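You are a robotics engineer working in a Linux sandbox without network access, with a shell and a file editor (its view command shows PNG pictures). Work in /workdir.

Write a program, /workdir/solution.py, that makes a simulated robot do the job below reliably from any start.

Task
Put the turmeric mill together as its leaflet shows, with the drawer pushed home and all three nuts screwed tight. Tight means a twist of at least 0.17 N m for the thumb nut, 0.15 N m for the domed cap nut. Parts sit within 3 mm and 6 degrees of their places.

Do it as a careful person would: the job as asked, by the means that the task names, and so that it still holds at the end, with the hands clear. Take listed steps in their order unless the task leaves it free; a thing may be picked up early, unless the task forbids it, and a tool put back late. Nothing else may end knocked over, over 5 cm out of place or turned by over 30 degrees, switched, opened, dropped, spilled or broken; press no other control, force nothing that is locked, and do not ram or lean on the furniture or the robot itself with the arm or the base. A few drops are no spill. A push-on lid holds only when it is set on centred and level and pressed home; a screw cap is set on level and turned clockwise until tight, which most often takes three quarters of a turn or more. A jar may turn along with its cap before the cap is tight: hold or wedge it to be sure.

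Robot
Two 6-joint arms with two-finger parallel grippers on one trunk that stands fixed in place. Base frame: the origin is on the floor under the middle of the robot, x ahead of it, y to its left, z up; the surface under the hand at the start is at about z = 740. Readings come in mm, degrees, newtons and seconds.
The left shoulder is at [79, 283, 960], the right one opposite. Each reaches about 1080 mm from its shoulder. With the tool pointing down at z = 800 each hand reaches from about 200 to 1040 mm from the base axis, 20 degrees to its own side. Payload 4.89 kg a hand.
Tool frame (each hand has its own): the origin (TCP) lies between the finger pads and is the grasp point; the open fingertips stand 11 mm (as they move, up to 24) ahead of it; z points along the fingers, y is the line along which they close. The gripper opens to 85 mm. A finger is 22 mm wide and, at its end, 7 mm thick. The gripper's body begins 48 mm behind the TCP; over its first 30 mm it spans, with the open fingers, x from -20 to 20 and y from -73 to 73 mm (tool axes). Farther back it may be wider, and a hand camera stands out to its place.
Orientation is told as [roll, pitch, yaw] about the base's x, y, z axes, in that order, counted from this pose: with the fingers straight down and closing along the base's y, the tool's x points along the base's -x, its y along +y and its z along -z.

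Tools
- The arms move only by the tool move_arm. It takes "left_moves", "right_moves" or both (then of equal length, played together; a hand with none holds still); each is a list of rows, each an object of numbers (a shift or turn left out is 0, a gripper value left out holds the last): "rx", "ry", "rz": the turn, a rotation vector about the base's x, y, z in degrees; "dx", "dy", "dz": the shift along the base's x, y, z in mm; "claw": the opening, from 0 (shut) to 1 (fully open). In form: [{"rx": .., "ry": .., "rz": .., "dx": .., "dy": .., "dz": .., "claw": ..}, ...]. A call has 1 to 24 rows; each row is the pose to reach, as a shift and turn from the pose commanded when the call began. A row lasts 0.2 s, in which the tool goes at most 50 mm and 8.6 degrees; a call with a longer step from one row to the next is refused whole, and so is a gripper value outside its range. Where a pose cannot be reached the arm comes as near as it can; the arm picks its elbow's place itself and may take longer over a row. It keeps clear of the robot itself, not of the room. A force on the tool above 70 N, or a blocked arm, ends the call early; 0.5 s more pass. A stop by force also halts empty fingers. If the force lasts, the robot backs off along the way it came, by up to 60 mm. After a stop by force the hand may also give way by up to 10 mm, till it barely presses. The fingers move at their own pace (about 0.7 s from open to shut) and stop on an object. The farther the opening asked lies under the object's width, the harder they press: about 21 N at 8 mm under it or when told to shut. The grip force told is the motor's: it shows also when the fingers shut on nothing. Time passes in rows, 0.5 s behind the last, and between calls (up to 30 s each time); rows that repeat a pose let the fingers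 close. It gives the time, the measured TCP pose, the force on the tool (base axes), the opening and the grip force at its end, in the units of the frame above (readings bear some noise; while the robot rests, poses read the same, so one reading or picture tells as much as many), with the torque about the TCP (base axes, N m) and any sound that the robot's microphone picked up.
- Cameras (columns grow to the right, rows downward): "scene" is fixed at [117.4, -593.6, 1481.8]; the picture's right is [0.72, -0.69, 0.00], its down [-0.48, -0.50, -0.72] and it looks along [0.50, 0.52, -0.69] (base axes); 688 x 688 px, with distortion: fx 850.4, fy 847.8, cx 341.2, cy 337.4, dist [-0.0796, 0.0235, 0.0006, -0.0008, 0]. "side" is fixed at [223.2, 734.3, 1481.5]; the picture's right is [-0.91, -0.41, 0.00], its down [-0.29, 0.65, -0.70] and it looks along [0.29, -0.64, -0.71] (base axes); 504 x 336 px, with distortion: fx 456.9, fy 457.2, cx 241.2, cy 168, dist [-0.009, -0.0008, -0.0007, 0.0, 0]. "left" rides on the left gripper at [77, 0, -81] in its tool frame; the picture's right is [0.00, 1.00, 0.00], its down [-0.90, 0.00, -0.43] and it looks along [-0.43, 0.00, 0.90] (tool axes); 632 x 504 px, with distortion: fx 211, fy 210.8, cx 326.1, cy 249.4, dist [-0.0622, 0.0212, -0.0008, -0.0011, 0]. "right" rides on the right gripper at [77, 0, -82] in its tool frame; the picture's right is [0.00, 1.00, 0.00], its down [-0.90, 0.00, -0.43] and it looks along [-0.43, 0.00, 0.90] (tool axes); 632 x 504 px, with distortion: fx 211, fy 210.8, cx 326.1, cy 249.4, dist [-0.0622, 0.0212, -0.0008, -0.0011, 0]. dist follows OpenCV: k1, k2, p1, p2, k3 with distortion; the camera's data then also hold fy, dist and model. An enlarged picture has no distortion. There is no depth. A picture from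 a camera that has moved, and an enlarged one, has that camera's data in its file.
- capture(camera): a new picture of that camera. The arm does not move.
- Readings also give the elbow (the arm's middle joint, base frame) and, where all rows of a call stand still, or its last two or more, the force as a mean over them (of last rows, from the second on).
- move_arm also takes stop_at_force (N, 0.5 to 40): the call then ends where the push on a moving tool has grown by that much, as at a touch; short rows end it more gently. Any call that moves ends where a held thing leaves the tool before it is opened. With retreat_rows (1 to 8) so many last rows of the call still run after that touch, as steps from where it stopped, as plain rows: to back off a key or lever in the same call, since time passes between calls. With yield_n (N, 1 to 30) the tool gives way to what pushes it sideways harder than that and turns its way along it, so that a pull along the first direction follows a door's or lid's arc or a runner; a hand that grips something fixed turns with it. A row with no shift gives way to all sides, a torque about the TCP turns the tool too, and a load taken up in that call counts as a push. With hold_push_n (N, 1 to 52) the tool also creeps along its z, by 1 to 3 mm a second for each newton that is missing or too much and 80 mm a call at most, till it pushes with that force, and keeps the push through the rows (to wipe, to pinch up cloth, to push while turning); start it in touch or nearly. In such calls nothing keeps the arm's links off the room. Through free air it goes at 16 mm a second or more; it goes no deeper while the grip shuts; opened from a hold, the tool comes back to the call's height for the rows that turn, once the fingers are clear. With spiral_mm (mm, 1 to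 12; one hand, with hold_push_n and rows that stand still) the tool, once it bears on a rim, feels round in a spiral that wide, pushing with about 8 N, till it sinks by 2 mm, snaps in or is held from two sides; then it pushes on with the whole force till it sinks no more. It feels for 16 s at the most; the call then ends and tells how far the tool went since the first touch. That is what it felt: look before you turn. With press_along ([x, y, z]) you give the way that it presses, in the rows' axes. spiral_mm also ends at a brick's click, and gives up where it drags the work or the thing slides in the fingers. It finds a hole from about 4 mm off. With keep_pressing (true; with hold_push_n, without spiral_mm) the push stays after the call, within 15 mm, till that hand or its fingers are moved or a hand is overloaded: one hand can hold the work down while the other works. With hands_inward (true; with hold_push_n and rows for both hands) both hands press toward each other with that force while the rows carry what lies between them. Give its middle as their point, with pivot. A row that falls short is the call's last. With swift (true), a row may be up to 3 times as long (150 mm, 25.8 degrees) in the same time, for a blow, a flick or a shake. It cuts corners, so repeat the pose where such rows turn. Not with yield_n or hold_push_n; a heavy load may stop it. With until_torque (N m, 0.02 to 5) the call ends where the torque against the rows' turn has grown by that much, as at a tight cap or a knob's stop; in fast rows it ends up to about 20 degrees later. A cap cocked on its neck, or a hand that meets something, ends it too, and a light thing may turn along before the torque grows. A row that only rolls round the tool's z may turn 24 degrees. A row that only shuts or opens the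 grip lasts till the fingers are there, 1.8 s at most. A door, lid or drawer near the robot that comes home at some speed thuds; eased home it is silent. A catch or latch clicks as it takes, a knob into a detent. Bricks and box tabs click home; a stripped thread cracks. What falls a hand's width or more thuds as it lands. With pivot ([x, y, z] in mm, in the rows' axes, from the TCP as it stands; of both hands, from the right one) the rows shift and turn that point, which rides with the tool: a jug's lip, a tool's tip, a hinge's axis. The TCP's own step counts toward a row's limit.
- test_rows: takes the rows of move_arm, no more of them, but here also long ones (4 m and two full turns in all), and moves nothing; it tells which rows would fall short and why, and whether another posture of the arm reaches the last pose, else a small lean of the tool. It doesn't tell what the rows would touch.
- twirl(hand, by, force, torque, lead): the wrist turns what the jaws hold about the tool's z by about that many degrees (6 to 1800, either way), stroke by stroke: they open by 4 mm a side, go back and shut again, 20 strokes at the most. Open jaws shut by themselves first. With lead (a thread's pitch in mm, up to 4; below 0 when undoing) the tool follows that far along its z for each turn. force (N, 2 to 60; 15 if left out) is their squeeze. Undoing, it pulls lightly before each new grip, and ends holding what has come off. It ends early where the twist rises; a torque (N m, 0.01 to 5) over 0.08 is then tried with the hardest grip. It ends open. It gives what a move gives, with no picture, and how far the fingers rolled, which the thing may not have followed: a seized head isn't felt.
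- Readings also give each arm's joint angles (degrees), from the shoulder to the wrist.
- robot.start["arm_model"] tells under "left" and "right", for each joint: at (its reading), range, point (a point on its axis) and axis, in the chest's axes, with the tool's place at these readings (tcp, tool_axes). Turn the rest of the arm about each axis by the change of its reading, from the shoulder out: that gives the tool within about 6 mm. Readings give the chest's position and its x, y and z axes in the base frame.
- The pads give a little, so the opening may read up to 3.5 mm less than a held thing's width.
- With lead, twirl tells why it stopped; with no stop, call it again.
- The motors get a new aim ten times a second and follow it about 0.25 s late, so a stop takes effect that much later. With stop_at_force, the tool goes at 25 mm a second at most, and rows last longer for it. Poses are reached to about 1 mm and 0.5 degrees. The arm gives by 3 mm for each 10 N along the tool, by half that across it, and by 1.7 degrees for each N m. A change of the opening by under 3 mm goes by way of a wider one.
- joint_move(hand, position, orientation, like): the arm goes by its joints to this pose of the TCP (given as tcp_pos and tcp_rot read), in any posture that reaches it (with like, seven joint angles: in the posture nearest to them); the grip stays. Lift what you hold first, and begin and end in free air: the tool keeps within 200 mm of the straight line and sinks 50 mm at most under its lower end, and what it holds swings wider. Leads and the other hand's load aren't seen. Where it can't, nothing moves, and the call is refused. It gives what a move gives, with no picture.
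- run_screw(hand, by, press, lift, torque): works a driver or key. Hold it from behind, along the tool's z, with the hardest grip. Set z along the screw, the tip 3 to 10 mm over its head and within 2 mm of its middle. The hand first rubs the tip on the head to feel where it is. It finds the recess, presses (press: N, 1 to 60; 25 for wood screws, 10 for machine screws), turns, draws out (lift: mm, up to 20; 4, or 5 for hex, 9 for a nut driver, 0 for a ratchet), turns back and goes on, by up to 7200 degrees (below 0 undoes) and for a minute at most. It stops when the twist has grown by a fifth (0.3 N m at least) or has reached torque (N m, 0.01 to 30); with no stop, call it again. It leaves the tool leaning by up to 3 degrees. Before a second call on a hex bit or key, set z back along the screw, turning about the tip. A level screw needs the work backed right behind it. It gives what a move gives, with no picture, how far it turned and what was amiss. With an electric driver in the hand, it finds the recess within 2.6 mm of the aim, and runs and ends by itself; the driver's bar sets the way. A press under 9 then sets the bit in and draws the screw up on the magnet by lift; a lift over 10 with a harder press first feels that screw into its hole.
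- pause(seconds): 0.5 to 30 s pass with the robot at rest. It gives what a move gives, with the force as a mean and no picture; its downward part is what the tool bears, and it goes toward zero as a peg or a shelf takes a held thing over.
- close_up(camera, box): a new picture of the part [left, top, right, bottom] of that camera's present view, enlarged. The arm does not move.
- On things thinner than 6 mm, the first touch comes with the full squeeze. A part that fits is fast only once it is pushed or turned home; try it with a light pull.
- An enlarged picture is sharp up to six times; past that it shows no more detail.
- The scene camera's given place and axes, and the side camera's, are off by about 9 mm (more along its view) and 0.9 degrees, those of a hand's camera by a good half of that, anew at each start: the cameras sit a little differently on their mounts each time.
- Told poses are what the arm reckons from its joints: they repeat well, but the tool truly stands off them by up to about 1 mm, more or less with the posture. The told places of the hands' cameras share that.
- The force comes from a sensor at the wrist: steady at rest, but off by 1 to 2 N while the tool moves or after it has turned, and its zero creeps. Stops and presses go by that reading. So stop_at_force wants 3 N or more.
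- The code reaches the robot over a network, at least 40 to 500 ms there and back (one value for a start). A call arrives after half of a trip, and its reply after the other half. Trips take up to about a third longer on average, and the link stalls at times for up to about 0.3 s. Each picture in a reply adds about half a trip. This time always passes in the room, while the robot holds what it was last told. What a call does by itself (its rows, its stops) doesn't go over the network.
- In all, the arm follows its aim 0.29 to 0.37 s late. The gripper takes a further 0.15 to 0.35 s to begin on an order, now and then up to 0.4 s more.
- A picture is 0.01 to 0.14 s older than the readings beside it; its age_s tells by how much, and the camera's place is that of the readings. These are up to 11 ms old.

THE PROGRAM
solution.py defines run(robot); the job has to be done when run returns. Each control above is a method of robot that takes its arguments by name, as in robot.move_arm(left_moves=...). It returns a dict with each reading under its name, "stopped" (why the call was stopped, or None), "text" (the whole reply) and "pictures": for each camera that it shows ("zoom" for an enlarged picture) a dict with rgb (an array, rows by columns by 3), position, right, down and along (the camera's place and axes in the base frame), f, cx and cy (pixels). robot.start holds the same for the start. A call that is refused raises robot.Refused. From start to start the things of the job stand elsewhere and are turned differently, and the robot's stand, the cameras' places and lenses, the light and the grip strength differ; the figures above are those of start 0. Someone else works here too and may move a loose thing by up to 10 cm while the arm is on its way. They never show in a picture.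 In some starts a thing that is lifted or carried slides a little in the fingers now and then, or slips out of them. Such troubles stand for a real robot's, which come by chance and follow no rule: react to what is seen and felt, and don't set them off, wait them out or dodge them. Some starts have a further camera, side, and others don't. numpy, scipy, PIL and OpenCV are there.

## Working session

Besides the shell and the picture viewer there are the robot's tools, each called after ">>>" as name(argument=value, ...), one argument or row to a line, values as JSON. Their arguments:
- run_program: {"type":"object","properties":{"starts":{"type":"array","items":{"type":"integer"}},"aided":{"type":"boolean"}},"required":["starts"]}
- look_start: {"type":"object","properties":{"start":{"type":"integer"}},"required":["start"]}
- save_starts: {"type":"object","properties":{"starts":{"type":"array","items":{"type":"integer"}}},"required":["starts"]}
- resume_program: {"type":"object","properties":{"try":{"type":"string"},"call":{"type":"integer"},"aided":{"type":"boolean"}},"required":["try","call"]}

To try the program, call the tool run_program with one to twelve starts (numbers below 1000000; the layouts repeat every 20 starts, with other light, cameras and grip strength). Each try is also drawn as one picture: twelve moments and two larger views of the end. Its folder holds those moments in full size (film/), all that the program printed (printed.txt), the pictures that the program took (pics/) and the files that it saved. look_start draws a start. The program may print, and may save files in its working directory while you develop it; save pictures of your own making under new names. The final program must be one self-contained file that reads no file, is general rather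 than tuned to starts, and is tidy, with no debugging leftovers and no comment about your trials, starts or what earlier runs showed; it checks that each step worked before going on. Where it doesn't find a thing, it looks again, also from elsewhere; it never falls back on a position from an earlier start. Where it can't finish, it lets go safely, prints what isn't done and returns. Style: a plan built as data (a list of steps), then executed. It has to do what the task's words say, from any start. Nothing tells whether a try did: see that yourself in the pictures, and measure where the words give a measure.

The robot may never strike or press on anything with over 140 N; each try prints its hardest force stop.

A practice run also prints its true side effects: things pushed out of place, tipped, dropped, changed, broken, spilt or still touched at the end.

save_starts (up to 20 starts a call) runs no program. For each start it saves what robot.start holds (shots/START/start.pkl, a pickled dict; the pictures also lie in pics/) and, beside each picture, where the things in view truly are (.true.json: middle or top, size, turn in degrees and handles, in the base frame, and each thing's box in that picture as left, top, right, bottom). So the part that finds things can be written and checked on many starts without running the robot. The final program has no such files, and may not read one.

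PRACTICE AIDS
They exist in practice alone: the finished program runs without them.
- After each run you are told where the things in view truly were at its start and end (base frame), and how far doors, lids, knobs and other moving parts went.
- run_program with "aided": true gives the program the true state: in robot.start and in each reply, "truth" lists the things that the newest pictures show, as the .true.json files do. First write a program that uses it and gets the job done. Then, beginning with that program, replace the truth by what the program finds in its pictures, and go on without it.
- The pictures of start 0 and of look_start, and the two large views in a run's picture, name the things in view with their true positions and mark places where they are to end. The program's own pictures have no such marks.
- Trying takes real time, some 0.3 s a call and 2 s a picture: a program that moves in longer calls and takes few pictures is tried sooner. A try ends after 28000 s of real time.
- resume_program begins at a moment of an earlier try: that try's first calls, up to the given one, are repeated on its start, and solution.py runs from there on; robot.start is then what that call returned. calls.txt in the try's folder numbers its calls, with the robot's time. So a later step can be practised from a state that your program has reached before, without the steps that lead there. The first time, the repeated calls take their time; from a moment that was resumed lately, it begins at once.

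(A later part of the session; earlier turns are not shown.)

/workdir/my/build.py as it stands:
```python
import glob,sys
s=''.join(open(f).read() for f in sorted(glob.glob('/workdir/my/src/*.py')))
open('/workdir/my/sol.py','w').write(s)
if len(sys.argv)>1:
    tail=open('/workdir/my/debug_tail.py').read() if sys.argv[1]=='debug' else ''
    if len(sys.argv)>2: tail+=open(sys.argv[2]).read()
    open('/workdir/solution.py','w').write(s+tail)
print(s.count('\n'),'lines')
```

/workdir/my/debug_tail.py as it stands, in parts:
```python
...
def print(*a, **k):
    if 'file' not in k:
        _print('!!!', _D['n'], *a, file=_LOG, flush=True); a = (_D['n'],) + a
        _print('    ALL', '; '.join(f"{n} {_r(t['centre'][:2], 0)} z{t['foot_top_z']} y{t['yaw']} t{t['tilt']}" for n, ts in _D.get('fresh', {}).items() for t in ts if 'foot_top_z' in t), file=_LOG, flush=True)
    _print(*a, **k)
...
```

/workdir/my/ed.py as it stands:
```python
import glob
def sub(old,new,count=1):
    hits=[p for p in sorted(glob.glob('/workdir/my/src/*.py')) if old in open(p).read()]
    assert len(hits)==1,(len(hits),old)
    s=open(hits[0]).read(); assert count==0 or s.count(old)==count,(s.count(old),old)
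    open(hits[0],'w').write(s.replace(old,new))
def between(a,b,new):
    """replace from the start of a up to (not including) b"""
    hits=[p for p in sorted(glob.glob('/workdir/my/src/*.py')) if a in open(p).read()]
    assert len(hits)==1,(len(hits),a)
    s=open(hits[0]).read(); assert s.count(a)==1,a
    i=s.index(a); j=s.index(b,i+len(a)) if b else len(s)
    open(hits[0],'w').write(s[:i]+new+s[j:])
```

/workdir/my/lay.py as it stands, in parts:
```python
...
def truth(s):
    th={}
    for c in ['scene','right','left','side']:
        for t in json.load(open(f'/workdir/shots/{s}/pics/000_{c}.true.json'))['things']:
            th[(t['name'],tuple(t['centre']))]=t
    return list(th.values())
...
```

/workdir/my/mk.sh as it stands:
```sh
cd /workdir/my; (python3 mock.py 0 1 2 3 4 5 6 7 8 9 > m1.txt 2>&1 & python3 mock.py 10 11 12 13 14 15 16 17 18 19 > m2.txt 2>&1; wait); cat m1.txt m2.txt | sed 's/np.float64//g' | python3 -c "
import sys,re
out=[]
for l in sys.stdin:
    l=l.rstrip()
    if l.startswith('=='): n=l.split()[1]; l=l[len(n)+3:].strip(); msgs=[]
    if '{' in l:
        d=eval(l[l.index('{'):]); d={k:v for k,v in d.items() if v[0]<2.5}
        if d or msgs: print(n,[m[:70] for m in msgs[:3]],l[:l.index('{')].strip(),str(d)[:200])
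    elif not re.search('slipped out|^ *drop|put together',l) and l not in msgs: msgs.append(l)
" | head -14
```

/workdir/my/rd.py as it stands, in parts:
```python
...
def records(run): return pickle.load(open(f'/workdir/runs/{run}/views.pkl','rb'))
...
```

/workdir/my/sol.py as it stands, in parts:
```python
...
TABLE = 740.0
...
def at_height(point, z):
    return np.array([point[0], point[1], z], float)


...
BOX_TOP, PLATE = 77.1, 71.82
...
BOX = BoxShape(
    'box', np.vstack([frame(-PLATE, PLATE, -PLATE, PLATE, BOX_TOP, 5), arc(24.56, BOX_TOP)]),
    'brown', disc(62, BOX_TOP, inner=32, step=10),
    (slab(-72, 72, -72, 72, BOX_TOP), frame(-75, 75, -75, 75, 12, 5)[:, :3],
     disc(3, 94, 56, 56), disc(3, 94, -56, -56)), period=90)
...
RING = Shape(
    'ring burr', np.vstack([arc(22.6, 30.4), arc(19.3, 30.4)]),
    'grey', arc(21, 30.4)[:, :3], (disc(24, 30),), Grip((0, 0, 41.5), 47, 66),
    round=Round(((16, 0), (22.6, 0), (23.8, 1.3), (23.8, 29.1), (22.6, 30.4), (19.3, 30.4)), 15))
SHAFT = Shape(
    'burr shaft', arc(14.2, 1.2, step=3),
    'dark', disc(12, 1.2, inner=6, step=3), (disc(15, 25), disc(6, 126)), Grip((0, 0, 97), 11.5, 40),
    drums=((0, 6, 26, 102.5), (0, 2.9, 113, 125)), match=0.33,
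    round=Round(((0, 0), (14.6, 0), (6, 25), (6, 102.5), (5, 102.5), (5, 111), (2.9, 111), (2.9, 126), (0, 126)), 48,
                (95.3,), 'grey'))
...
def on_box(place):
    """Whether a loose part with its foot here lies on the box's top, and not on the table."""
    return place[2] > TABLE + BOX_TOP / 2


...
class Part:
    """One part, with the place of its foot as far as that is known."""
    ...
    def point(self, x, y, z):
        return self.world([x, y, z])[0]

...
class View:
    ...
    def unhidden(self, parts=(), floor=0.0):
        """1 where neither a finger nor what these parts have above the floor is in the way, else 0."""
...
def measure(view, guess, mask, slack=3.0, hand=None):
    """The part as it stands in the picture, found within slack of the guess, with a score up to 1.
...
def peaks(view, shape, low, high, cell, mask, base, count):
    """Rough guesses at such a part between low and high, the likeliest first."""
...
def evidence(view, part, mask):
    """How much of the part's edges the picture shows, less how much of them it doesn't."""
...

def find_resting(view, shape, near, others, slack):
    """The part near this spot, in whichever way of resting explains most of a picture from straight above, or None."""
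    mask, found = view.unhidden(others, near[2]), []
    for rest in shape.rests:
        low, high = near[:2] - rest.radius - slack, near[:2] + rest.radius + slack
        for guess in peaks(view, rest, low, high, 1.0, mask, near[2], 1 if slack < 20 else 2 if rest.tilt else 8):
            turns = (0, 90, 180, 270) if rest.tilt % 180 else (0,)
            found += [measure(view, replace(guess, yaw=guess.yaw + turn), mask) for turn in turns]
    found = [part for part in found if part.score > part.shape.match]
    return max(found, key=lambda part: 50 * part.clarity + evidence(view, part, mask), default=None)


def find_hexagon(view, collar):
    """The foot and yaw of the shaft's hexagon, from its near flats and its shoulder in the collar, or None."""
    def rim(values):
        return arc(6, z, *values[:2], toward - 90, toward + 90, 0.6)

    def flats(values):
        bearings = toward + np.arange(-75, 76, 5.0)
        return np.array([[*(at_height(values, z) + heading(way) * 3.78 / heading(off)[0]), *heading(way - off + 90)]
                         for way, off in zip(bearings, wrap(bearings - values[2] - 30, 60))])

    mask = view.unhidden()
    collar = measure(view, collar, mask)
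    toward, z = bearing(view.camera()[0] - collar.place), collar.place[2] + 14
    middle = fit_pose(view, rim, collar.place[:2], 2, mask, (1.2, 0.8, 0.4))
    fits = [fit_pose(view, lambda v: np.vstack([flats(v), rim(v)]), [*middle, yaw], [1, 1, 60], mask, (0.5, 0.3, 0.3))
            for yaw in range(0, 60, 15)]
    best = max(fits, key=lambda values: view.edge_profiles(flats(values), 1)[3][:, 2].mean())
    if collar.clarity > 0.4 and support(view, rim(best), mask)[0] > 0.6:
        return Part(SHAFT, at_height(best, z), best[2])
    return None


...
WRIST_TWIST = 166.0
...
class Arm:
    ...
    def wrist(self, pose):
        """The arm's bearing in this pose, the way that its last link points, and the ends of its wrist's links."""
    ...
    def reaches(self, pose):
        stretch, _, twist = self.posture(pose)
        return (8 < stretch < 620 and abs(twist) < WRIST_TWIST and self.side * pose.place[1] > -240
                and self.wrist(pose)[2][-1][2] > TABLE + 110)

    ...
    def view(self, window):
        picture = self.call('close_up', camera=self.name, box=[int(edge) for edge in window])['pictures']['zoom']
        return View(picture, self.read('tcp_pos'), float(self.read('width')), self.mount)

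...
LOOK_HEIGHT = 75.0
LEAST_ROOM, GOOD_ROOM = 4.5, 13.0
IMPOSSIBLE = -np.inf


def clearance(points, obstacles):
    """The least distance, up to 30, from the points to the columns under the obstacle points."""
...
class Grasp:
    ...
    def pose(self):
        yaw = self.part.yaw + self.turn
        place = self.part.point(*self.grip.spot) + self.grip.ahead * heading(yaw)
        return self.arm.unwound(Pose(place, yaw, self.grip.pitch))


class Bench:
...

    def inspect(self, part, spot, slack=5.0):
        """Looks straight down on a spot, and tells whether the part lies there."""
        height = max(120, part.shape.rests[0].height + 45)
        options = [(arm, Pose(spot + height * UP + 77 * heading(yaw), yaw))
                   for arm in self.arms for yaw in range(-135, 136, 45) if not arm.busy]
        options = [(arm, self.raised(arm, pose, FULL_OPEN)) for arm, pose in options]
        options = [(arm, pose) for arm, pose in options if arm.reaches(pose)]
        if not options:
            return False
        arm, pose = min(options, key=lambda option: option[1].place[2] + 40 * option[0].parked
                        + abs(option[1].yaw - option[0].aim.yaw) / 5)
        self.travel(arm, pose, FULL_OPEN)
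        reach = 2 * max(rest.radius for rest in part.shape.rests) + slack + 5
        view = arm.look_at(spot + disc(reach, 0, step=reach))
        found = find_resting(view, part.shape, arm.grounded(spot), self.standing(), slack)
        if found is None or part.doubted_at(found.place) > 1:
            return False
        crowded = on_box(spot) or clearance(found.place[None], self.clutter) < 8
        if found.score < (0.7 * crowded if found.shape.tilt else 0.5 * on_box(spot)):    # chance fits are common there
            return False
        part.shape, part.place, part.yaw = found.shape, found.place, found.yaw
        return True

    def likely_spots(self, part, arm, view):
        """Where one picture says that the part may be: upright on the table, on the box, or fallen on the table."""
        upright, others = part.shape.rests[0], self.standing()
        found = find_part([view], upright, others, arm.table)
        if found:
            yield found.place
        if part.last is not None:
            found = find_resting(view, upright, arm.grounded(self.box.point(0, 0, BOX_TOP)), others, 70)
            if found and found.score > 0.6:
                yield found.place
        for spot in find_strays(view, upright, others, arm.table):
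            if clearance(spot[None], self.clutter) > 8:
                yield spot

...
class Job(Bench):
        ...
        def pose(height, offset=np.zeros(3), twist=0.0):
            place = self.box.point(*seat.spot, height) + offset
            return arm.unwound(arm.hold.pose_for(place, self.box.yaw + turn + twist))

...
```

View /workdir/my/a.jpg

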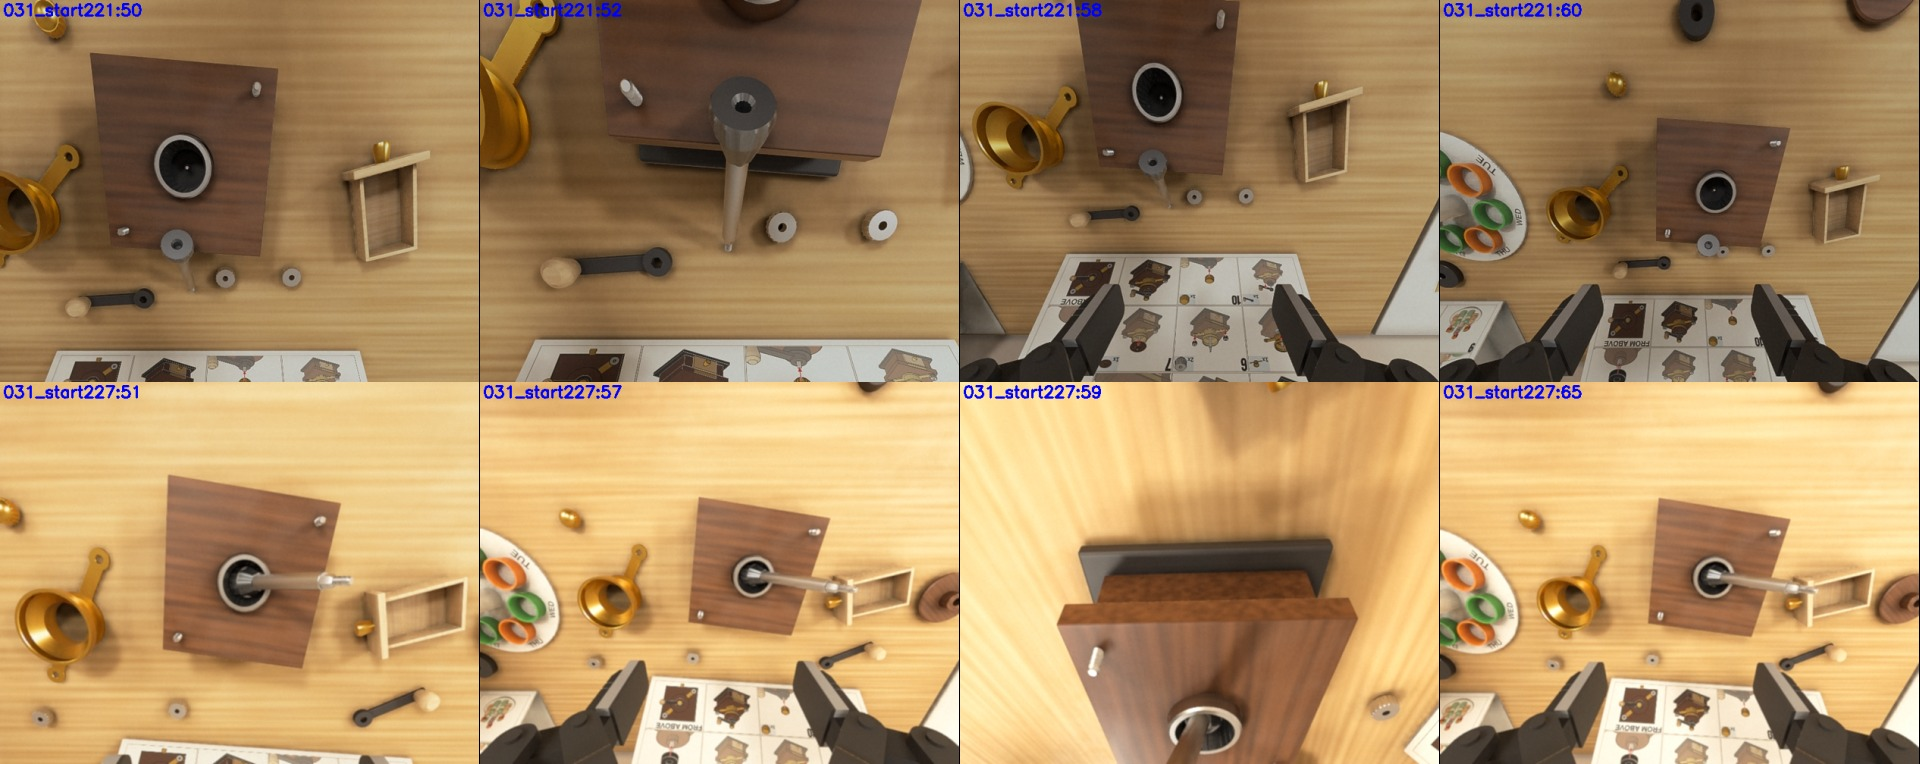

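```bash
cd /workdir/my; cat > e6.py <<'EOF'
from ed import *
between("def find_resting(","def find_hexagon(",'''def find_resting(view, shape, near, others, slack=None):
    """The part on this spot, or within slack of it, in whichever way of resting explains most of a picture, or None."""
    mask, found = view.unhidden(others, near[2]), []
    for rest in shape.rests:
        reach, count = (slack, 2 if rest.tilt else 8) if slack else (rest.radius + 5, 1)
        for guess in peaks(view, rest, near[:2] - reach, near[:2] + reach, 1.0, mask, near[2], count):
            turns = (0, 90, 180, 270) if rest.tilt % 180 else (0,)
            found += [measure(view, replace(guess, yaw=guess.yaw + turn), mask) for turn in turns]
    found = [part for part in found if part.score > part.shape.match]
    return max(found, key=lambda part: 50 * part.clarity + evidence(view, part, mask), default=None)


''')
sub("def inspect(self, part, spot, slack=5.0):","def inspect(self, part, spot, slack=None):")
sub("""        reach = 2 * max(rest.radius for rest in part.shape.rests) + slack + 5
""","""        radius = max(rest.radius for rest in part.shape.rests)
        reach = radius + (slack or radius) + 10
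""")
sub("""        crowded = on_box(spot) or clearance(found.place[None], self.clutter) < 8
        if found.score < (0.7 * crowded if found.shape.tilt else 0.5 * on_box(spot)):    # chance fits are common there
            return False
""","""        fallen_in_clutter = found.shape.tilt and clearance(found.place[None], self.clutter) < 8
        if found.score < (0.7 if fallen_in_clutter else 0.58 if on_box(spot) else 0):    # chance fits are common there
            return False
""")
sub("others, 70)\n            if found and found.score > 0.6:","others, 75)\n            if found and found.score > 0.58:")
sub("""        return (8 < stretch < 620 and abs(twist) < WRIST_TWIST and self.side * pose.place[1] > -240
                and self.wrist(pose)[2][-1][2] > TABLE + 110)""","""        return (8 < stretch < 620 and abs(twist) < WRIST_TWIST and self.side * pose.place[1] > -240
                and pose.place[0] > 180 and self.wrist(pose)[2][-1][2] > TABLE + 110)""")
EOF
python3 e6.py; python3 build.py; awk 'length>120' sol.py; grep -n "0.58" sol.py
```

```text
2101 lines
538:        return cv2.merge([(red + green + blue) * 0.58, (red - green) * 1.8, (green - blue) * 1.8])
559:            'wood': ramp(warmth, 0.58, 0.72) * ramp(warmth, 1.5, 1.3) * ramp(light, -0.9, -0.6) * (1 - brown),
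1310:        if found.score < (0.7 if fallen_in_clutter else 0.58 if on_box(spot) else 0):    # chance fits are common there
1323:            if found and found.score > 0.58:
```

```bash
cd /workdir/my; python3 - <<'EOF'
from ed import *
sub("""        if found.score < (0.7 if fallen_in_clutter else 0.58 if on_box(spot) else 0):    # chance fits are common there
""","""        if found.score < (CLUTTER_MATCH if fallen_in_clutter else BOX_MATCH * on_box(spot)):
""")
sub("found.score > 0.58:","found.score > BOX_MATCH:")
sub("""LEAST_ROOM, GOOD_ROOM = 4.5, 13.0
""","""LEAST_ROOM, GOOD_ROOM = 4.5, 13.0
BOX_MATCH, CLUTTER_MATCH = 0.55, 0.7    # the least scores in these places, where an outline easily fits by chance
""")
EOF
python3 build.py; cat > t5.py <<'EOF'
import rd,pv,sol,numpy as np,time
from sol import *
np.set_printoptions(precision=1,suppress=True)
def boxof(run):
    t=[r for r in rd.records(run) if len(r[3])==2 and r[3][1] and 'mill box' in r[3][1]][-1][3][1]['mill box'][0]
    return Part(BOX,at_height(t['centre'],740.2),t['yaw'])
for run,n in (('029_start203',98),('029_start209',72),('031_start220',59),('031_start221',50),('031_start221',62),('031_start221',89),('031_start222',60),('031_start222',68),('031_start224',53),('031_start225',57),('031_start226',53),('031_start229',53),('031_start227',51)):
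    v=rd.view(run,n); box=boxof(run); ring=Part(RING,box.point(0,0,60)); t0=time.process_time()
    f=find_resting(v,SHAFT,box.point(0,0,BOX_TOP),[box,ring],75); t=v.truth.get('burr shaft',[{'centre':0,'tilt':0}])[0]
    print(run,n,f and (f.shape.tilt,f.place,round(f.yaw),round(f.score,2)),t['centre'],t['tilt'],'%.1f'%(time.process_time()-t0))
EOF
python3 t5.py; bash mk.sh 2>&1 | tail -8 | cut -c1-250; DROP='thumb nut,burr shaft,crank' python3 mock.py 0 3 9 2>&1 | cut -c1-200
```

```text
2102 lines
029_start203 98 (0.0, array([ 635.6, -138. ,  817.3]), 0, np.float64(0.82)) [636.0, -138.0, 881.0] 0 4.8
029_start209 72 (95.3, array([422.4, -69.5, 817.3]), 187, np.float64(0.79)) [407.0, -72.0, 827.0] 105 4.7
031_start220 59 (95.3, array([619.9, -65.2, 817.3]), 44, np.float64(0.81)) [630.0, -56.0, 825.0] 97 4.8
031_start221 50 None [704.0, -128.0, 792.0] 144 4.8
031_start221 62 (95.3, array([ 675.5, -169.3,  817.3]), 272, np.float64(0.31)) [704.0, -128.0, 792.0] 144 4.8
031_start221 89 (95.3, array([ 679.2, -111.5,  817.3]), 279, np.float64(0.39)) [704.0, -128.0, 792.0] 144 4.7
031_start222 60 (95.3, array([607.7, -72.9, 817.3]), 177, np.float64(0.76)) [592.0, -72.0, 828.0] 105 5.1
031_start222 68 (95.3, array([ 606.3, -118.8,  817.3]), 267, np.float64(0.32)) [592.0, -72.0, 828.0] 105 4.9
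031_start224 53 None [677.0, -124.0, 803.0] 0 4.8
031_start225 57 (0.0, array([598.3,  96.1, 817.3]), 0, np.float64(0.83)) [598.0, 96.0, 881.0] 0 5.0
031_start226 53 (95.3, array([681.3, -22.2, 817.3]), 99, np.float64(0.72)) [678.0, -8.0, 827.0] 95 5.0
031_start229 53 (95.3, array([ 396.8, -135.1,  817.3]), 180, np.float64(0.34)) [383.0, -156.0, 749.0] 95 4.6
031_start227 51 None [540.0, 75.0, 860.0] 33 4.6
== 0    drop burr shaft 95.3 [697. 143. 740.] -174
Could not stand the burr shaft in it: the burr shaft has slipped out of the fingers.
   drop thumb nut 180 [322. -43. 740.] 16
Could not screw the first thumb nut tight: the thumb nut has slipped out of the fingers.
   drop crank 79 [ 674. -182.  740.] 129
Could not put the crank on: the crank has slipped out of the fingers.
Could not put the crank on: the shaft is not turned to suit the crank.
Could not put the crank on: the shaft is not turned to suit the crank.
Could not put the crank on: the shaft is not turned to suit the crank.
Could not put the crank on: the shaft is not turned to suit the crank.
Could not put the crank on: the shaft is not turned to suit the crank.
Could not put the crank on: the shaft is not turned to suit the crank.
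Could not put the crank on: the shaft is not turned to suit the crank.
Could not put the crank on: the shaft is not turned to suit the crank.
Could not put the crank on: the shaft is not turned to suit the crank.
Could not put the crank on: the shaft is not turned to suit the crank.
Could not put the crank on: the shaft is not turned to suit the crank.
Could not put the crank on: the shaft is not turned to suit the crank.
Could not put the crank on: the shaft is not turned to suit the crank.
Not done: put the crank on; screw the cap nut tight; point the crank as the leaflet shows.
   clock 1296 calls 913 picks 15 cpu 28 {'screw the firs|hand-hopper': (3.5, 216), 'screw the seco|hand-hopper': (3.5, 291)}
== 3    drop burr shaft 95.3 [821. -72. 740.] 30
Could not stand the burr shaft in it: the burr shaft has slipped out of the fingers.
   drop thumb nut 180 [ 475. -146.  740.] 86
Could not screw the first thumb nut tight: the thumb nut has slipped out of the fingers.
   drop crank 79 [ 796. -206.  740.] 71
Could not put the crank on: the crank has slipped out of the fingers.
Could not put the crank on: the shaft is not turned to suit the crank.
Could not put the crank on: the shaft is not turned to suit the crank.
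Could not put the crank on: the shaft is not turned to suit the crank.
Could not put the crank on: the shaft is not turned to suit the crank.
Could not put the crank on: the shaft is not turned to suit the crank.
Could not put the crank on: the shaft is not turned to suit the crank.
Could not put the crank on: the shaft is not turned to suit the crank.
Could not put the crank on: the shaft is not turned to suit the crank.
Could not put the crank on: the shaft is not turned to suit the crank.
Could not put the crank on: the shaft is not turned to suit the crank.
Could not put the crank on: the shaft is not turned to suit the crank.
Could not put the crank on: the shaft is not turned to suit the crank.
Could not put the crank on: the shaft is not turned to suit the crank.
Not done: put the crank on; screw the cap nut tight; point the crank as the leaflet shows.
   clock 1347 calls 934 picks 17 cpu 20 {'screw the firs|hand-hopper': (3.5, 228), 'screw the seco|hand-hopper': (3.5, 303)}
== 9    drop burr shaft 95.3 [662. -27. 740.] 100
Could not stand the burr shaft in it: the burr shaft has slipped out of the fingers.
   drop thumb nut 180 [577.  20. 740.] -157
Could not screw the first thumb nut tight: the thumb nut has slipped out of the fingers.
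   drop crank 79 [622.  51. 740.] -72
Could not put the crank on: the crank has slipped out of the fingers.
Could not put the crank on: the shaft is not turned to suit the crank.
Could not put the crank on: the shaft is not turned to suit the crank.
Could not put the crank on: the shaft is not turned to suit the crank.
Could not put the crank on: the shaft is not turned to suit the crank.
Could not put the crank on: the shaft is not turned to suit the crank.
Could not put the crank on: the shaft is not turned to suit the crank.
Could not put the crank on: the shaft is not turned to suit the crank.
Could not put the crank on: the shaft is not turned to suit the crank.
Could not put the crank on: the shaft is not turned to suit the crank.
Could not put the crank on: the shaft is not turned to suit the crank.
Could not put the crank on: the shaft is not turned to suit the crank.
Could not put the crank on: the shaft is not turned to suit the crank.
Could not put the crank on: the shaft is not turned to suit the crank.
Not done: put the crank on; screw the cap nut tight; point the crank as the leaflet shows.
   clock 1321 calls 917 picks 15 cpu 22 {'screw the firs|hand-hopper': (3.5, 219), 'screw the seco|hand-hopper': (3.5, 295)}
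```

```bash
cd /workdir/my; cat mock_extra.py | cut -c1-260; mkdir -p /tmp/old && cat src_run030/*.py > /tmp/old/sol.py; cp mock.py lay.py /tmp/old/; (cd /tmp/old; DROP='thumb nut,burr shaft,crank' python3 mock.py 0 2>&1 | cut -c1-200 | tail -4)
```

```text
import os
if os.environ.get('G'):
    _bg=Bench.best_grasp
    def bg(s,p,u,**k):
        g=_bg(s,p,u,**k); print('    best_grasp',p.shape.name,p.shape.tilt,p.place.round(),s.box.local(p.place).round(),round(p.yaw-s.box.yaw),k,g and (g.arm.name,g.turn,g.grip.pitch,g.grip.rough,round(g.room,1))); return g
    Bench.best_grasp=bg
sol.peaks=lambda v,sh,*a:iter([copy([p for p in R.parts if p.shape.name==sh.name][0])])
if os.environ.get('C'):
    _ma=Robot.move_arm
    def ma(s,**k):
        r=_ma(s,**k); a,b=map(int,os.environ['C'].split(','))
        if a<=s.n<=b:
            h='left' if 'left_moves' in k else 'right'; p=s.pose(h)
            print('   call',s.n,h,'<'.join(f.name for f in traceback.extract_stack()[-3:-8:-1]),s.box.local(p.place).round(),round(p.yaw-s.box.yaw),round(p.pitch),s.w[h])
        return r
    Robot.move_arm=ma
sol.find_hexagon=lambda v,c:Part(SHAFT,R.box.point(0,0,163),R.__dict__.setdefault('hex',[70,96]).pop(0) if R.__dict__.get('hex',1) else 84)
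Could not put the crank on: the shaft is not turned to suit the crank.
Could not put the crank on: the shaft is not turned to suit the crank.
Not done: put the crank on; screw the cap nut tight; point the crank as the leaflet shows.
   clock 1189 calls 823 picks 15 cpu 23 {'screw the firs|hand-hopper': (3.5, 217), 'screw the seco|hand-hopper': (3.5, 292)}
```

```bash
cd /workdir/my; sed -i 's/else 84)/else 96)/' mock_extra.py; DROP='thumb nut,burr shaft,crank' python3 mock.py 0 3 9 2>&1 | grep -v "drop\|slipped" | cut -c1-160; python3 build.py plain; cp -r src src_run032; python3 -m pyflakes ../solution.py 2>/dev/null | head
```

```text
The mill is put together.
   clock 898 calls 471 picks 19 cpu 20 {'screw the firs|hand-hopper': (3.5, 216), 'screw the seco|hand-hopper': (3.5, 291), 'put the crank |hand-crank': (3.7, 3
The mill is put together.
   clock 928 calls 479 picks 20 cpu 18 {'screw the firs|hand-hopper': (3.5, 228), 'screw the seco|hand-hopper': (3.5, 303), 'put the crank |hand-collar': (3.7, 
The mill is put together.
   clock 894 calls 462 picks 18 cpu 20 {'screw the firs|hand-hopper': (3.5, 219), 'screw the seco|hand-hopper': (3.5, 295), 'put the crank |hand-collar': (3.5, 
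2102 lines
```

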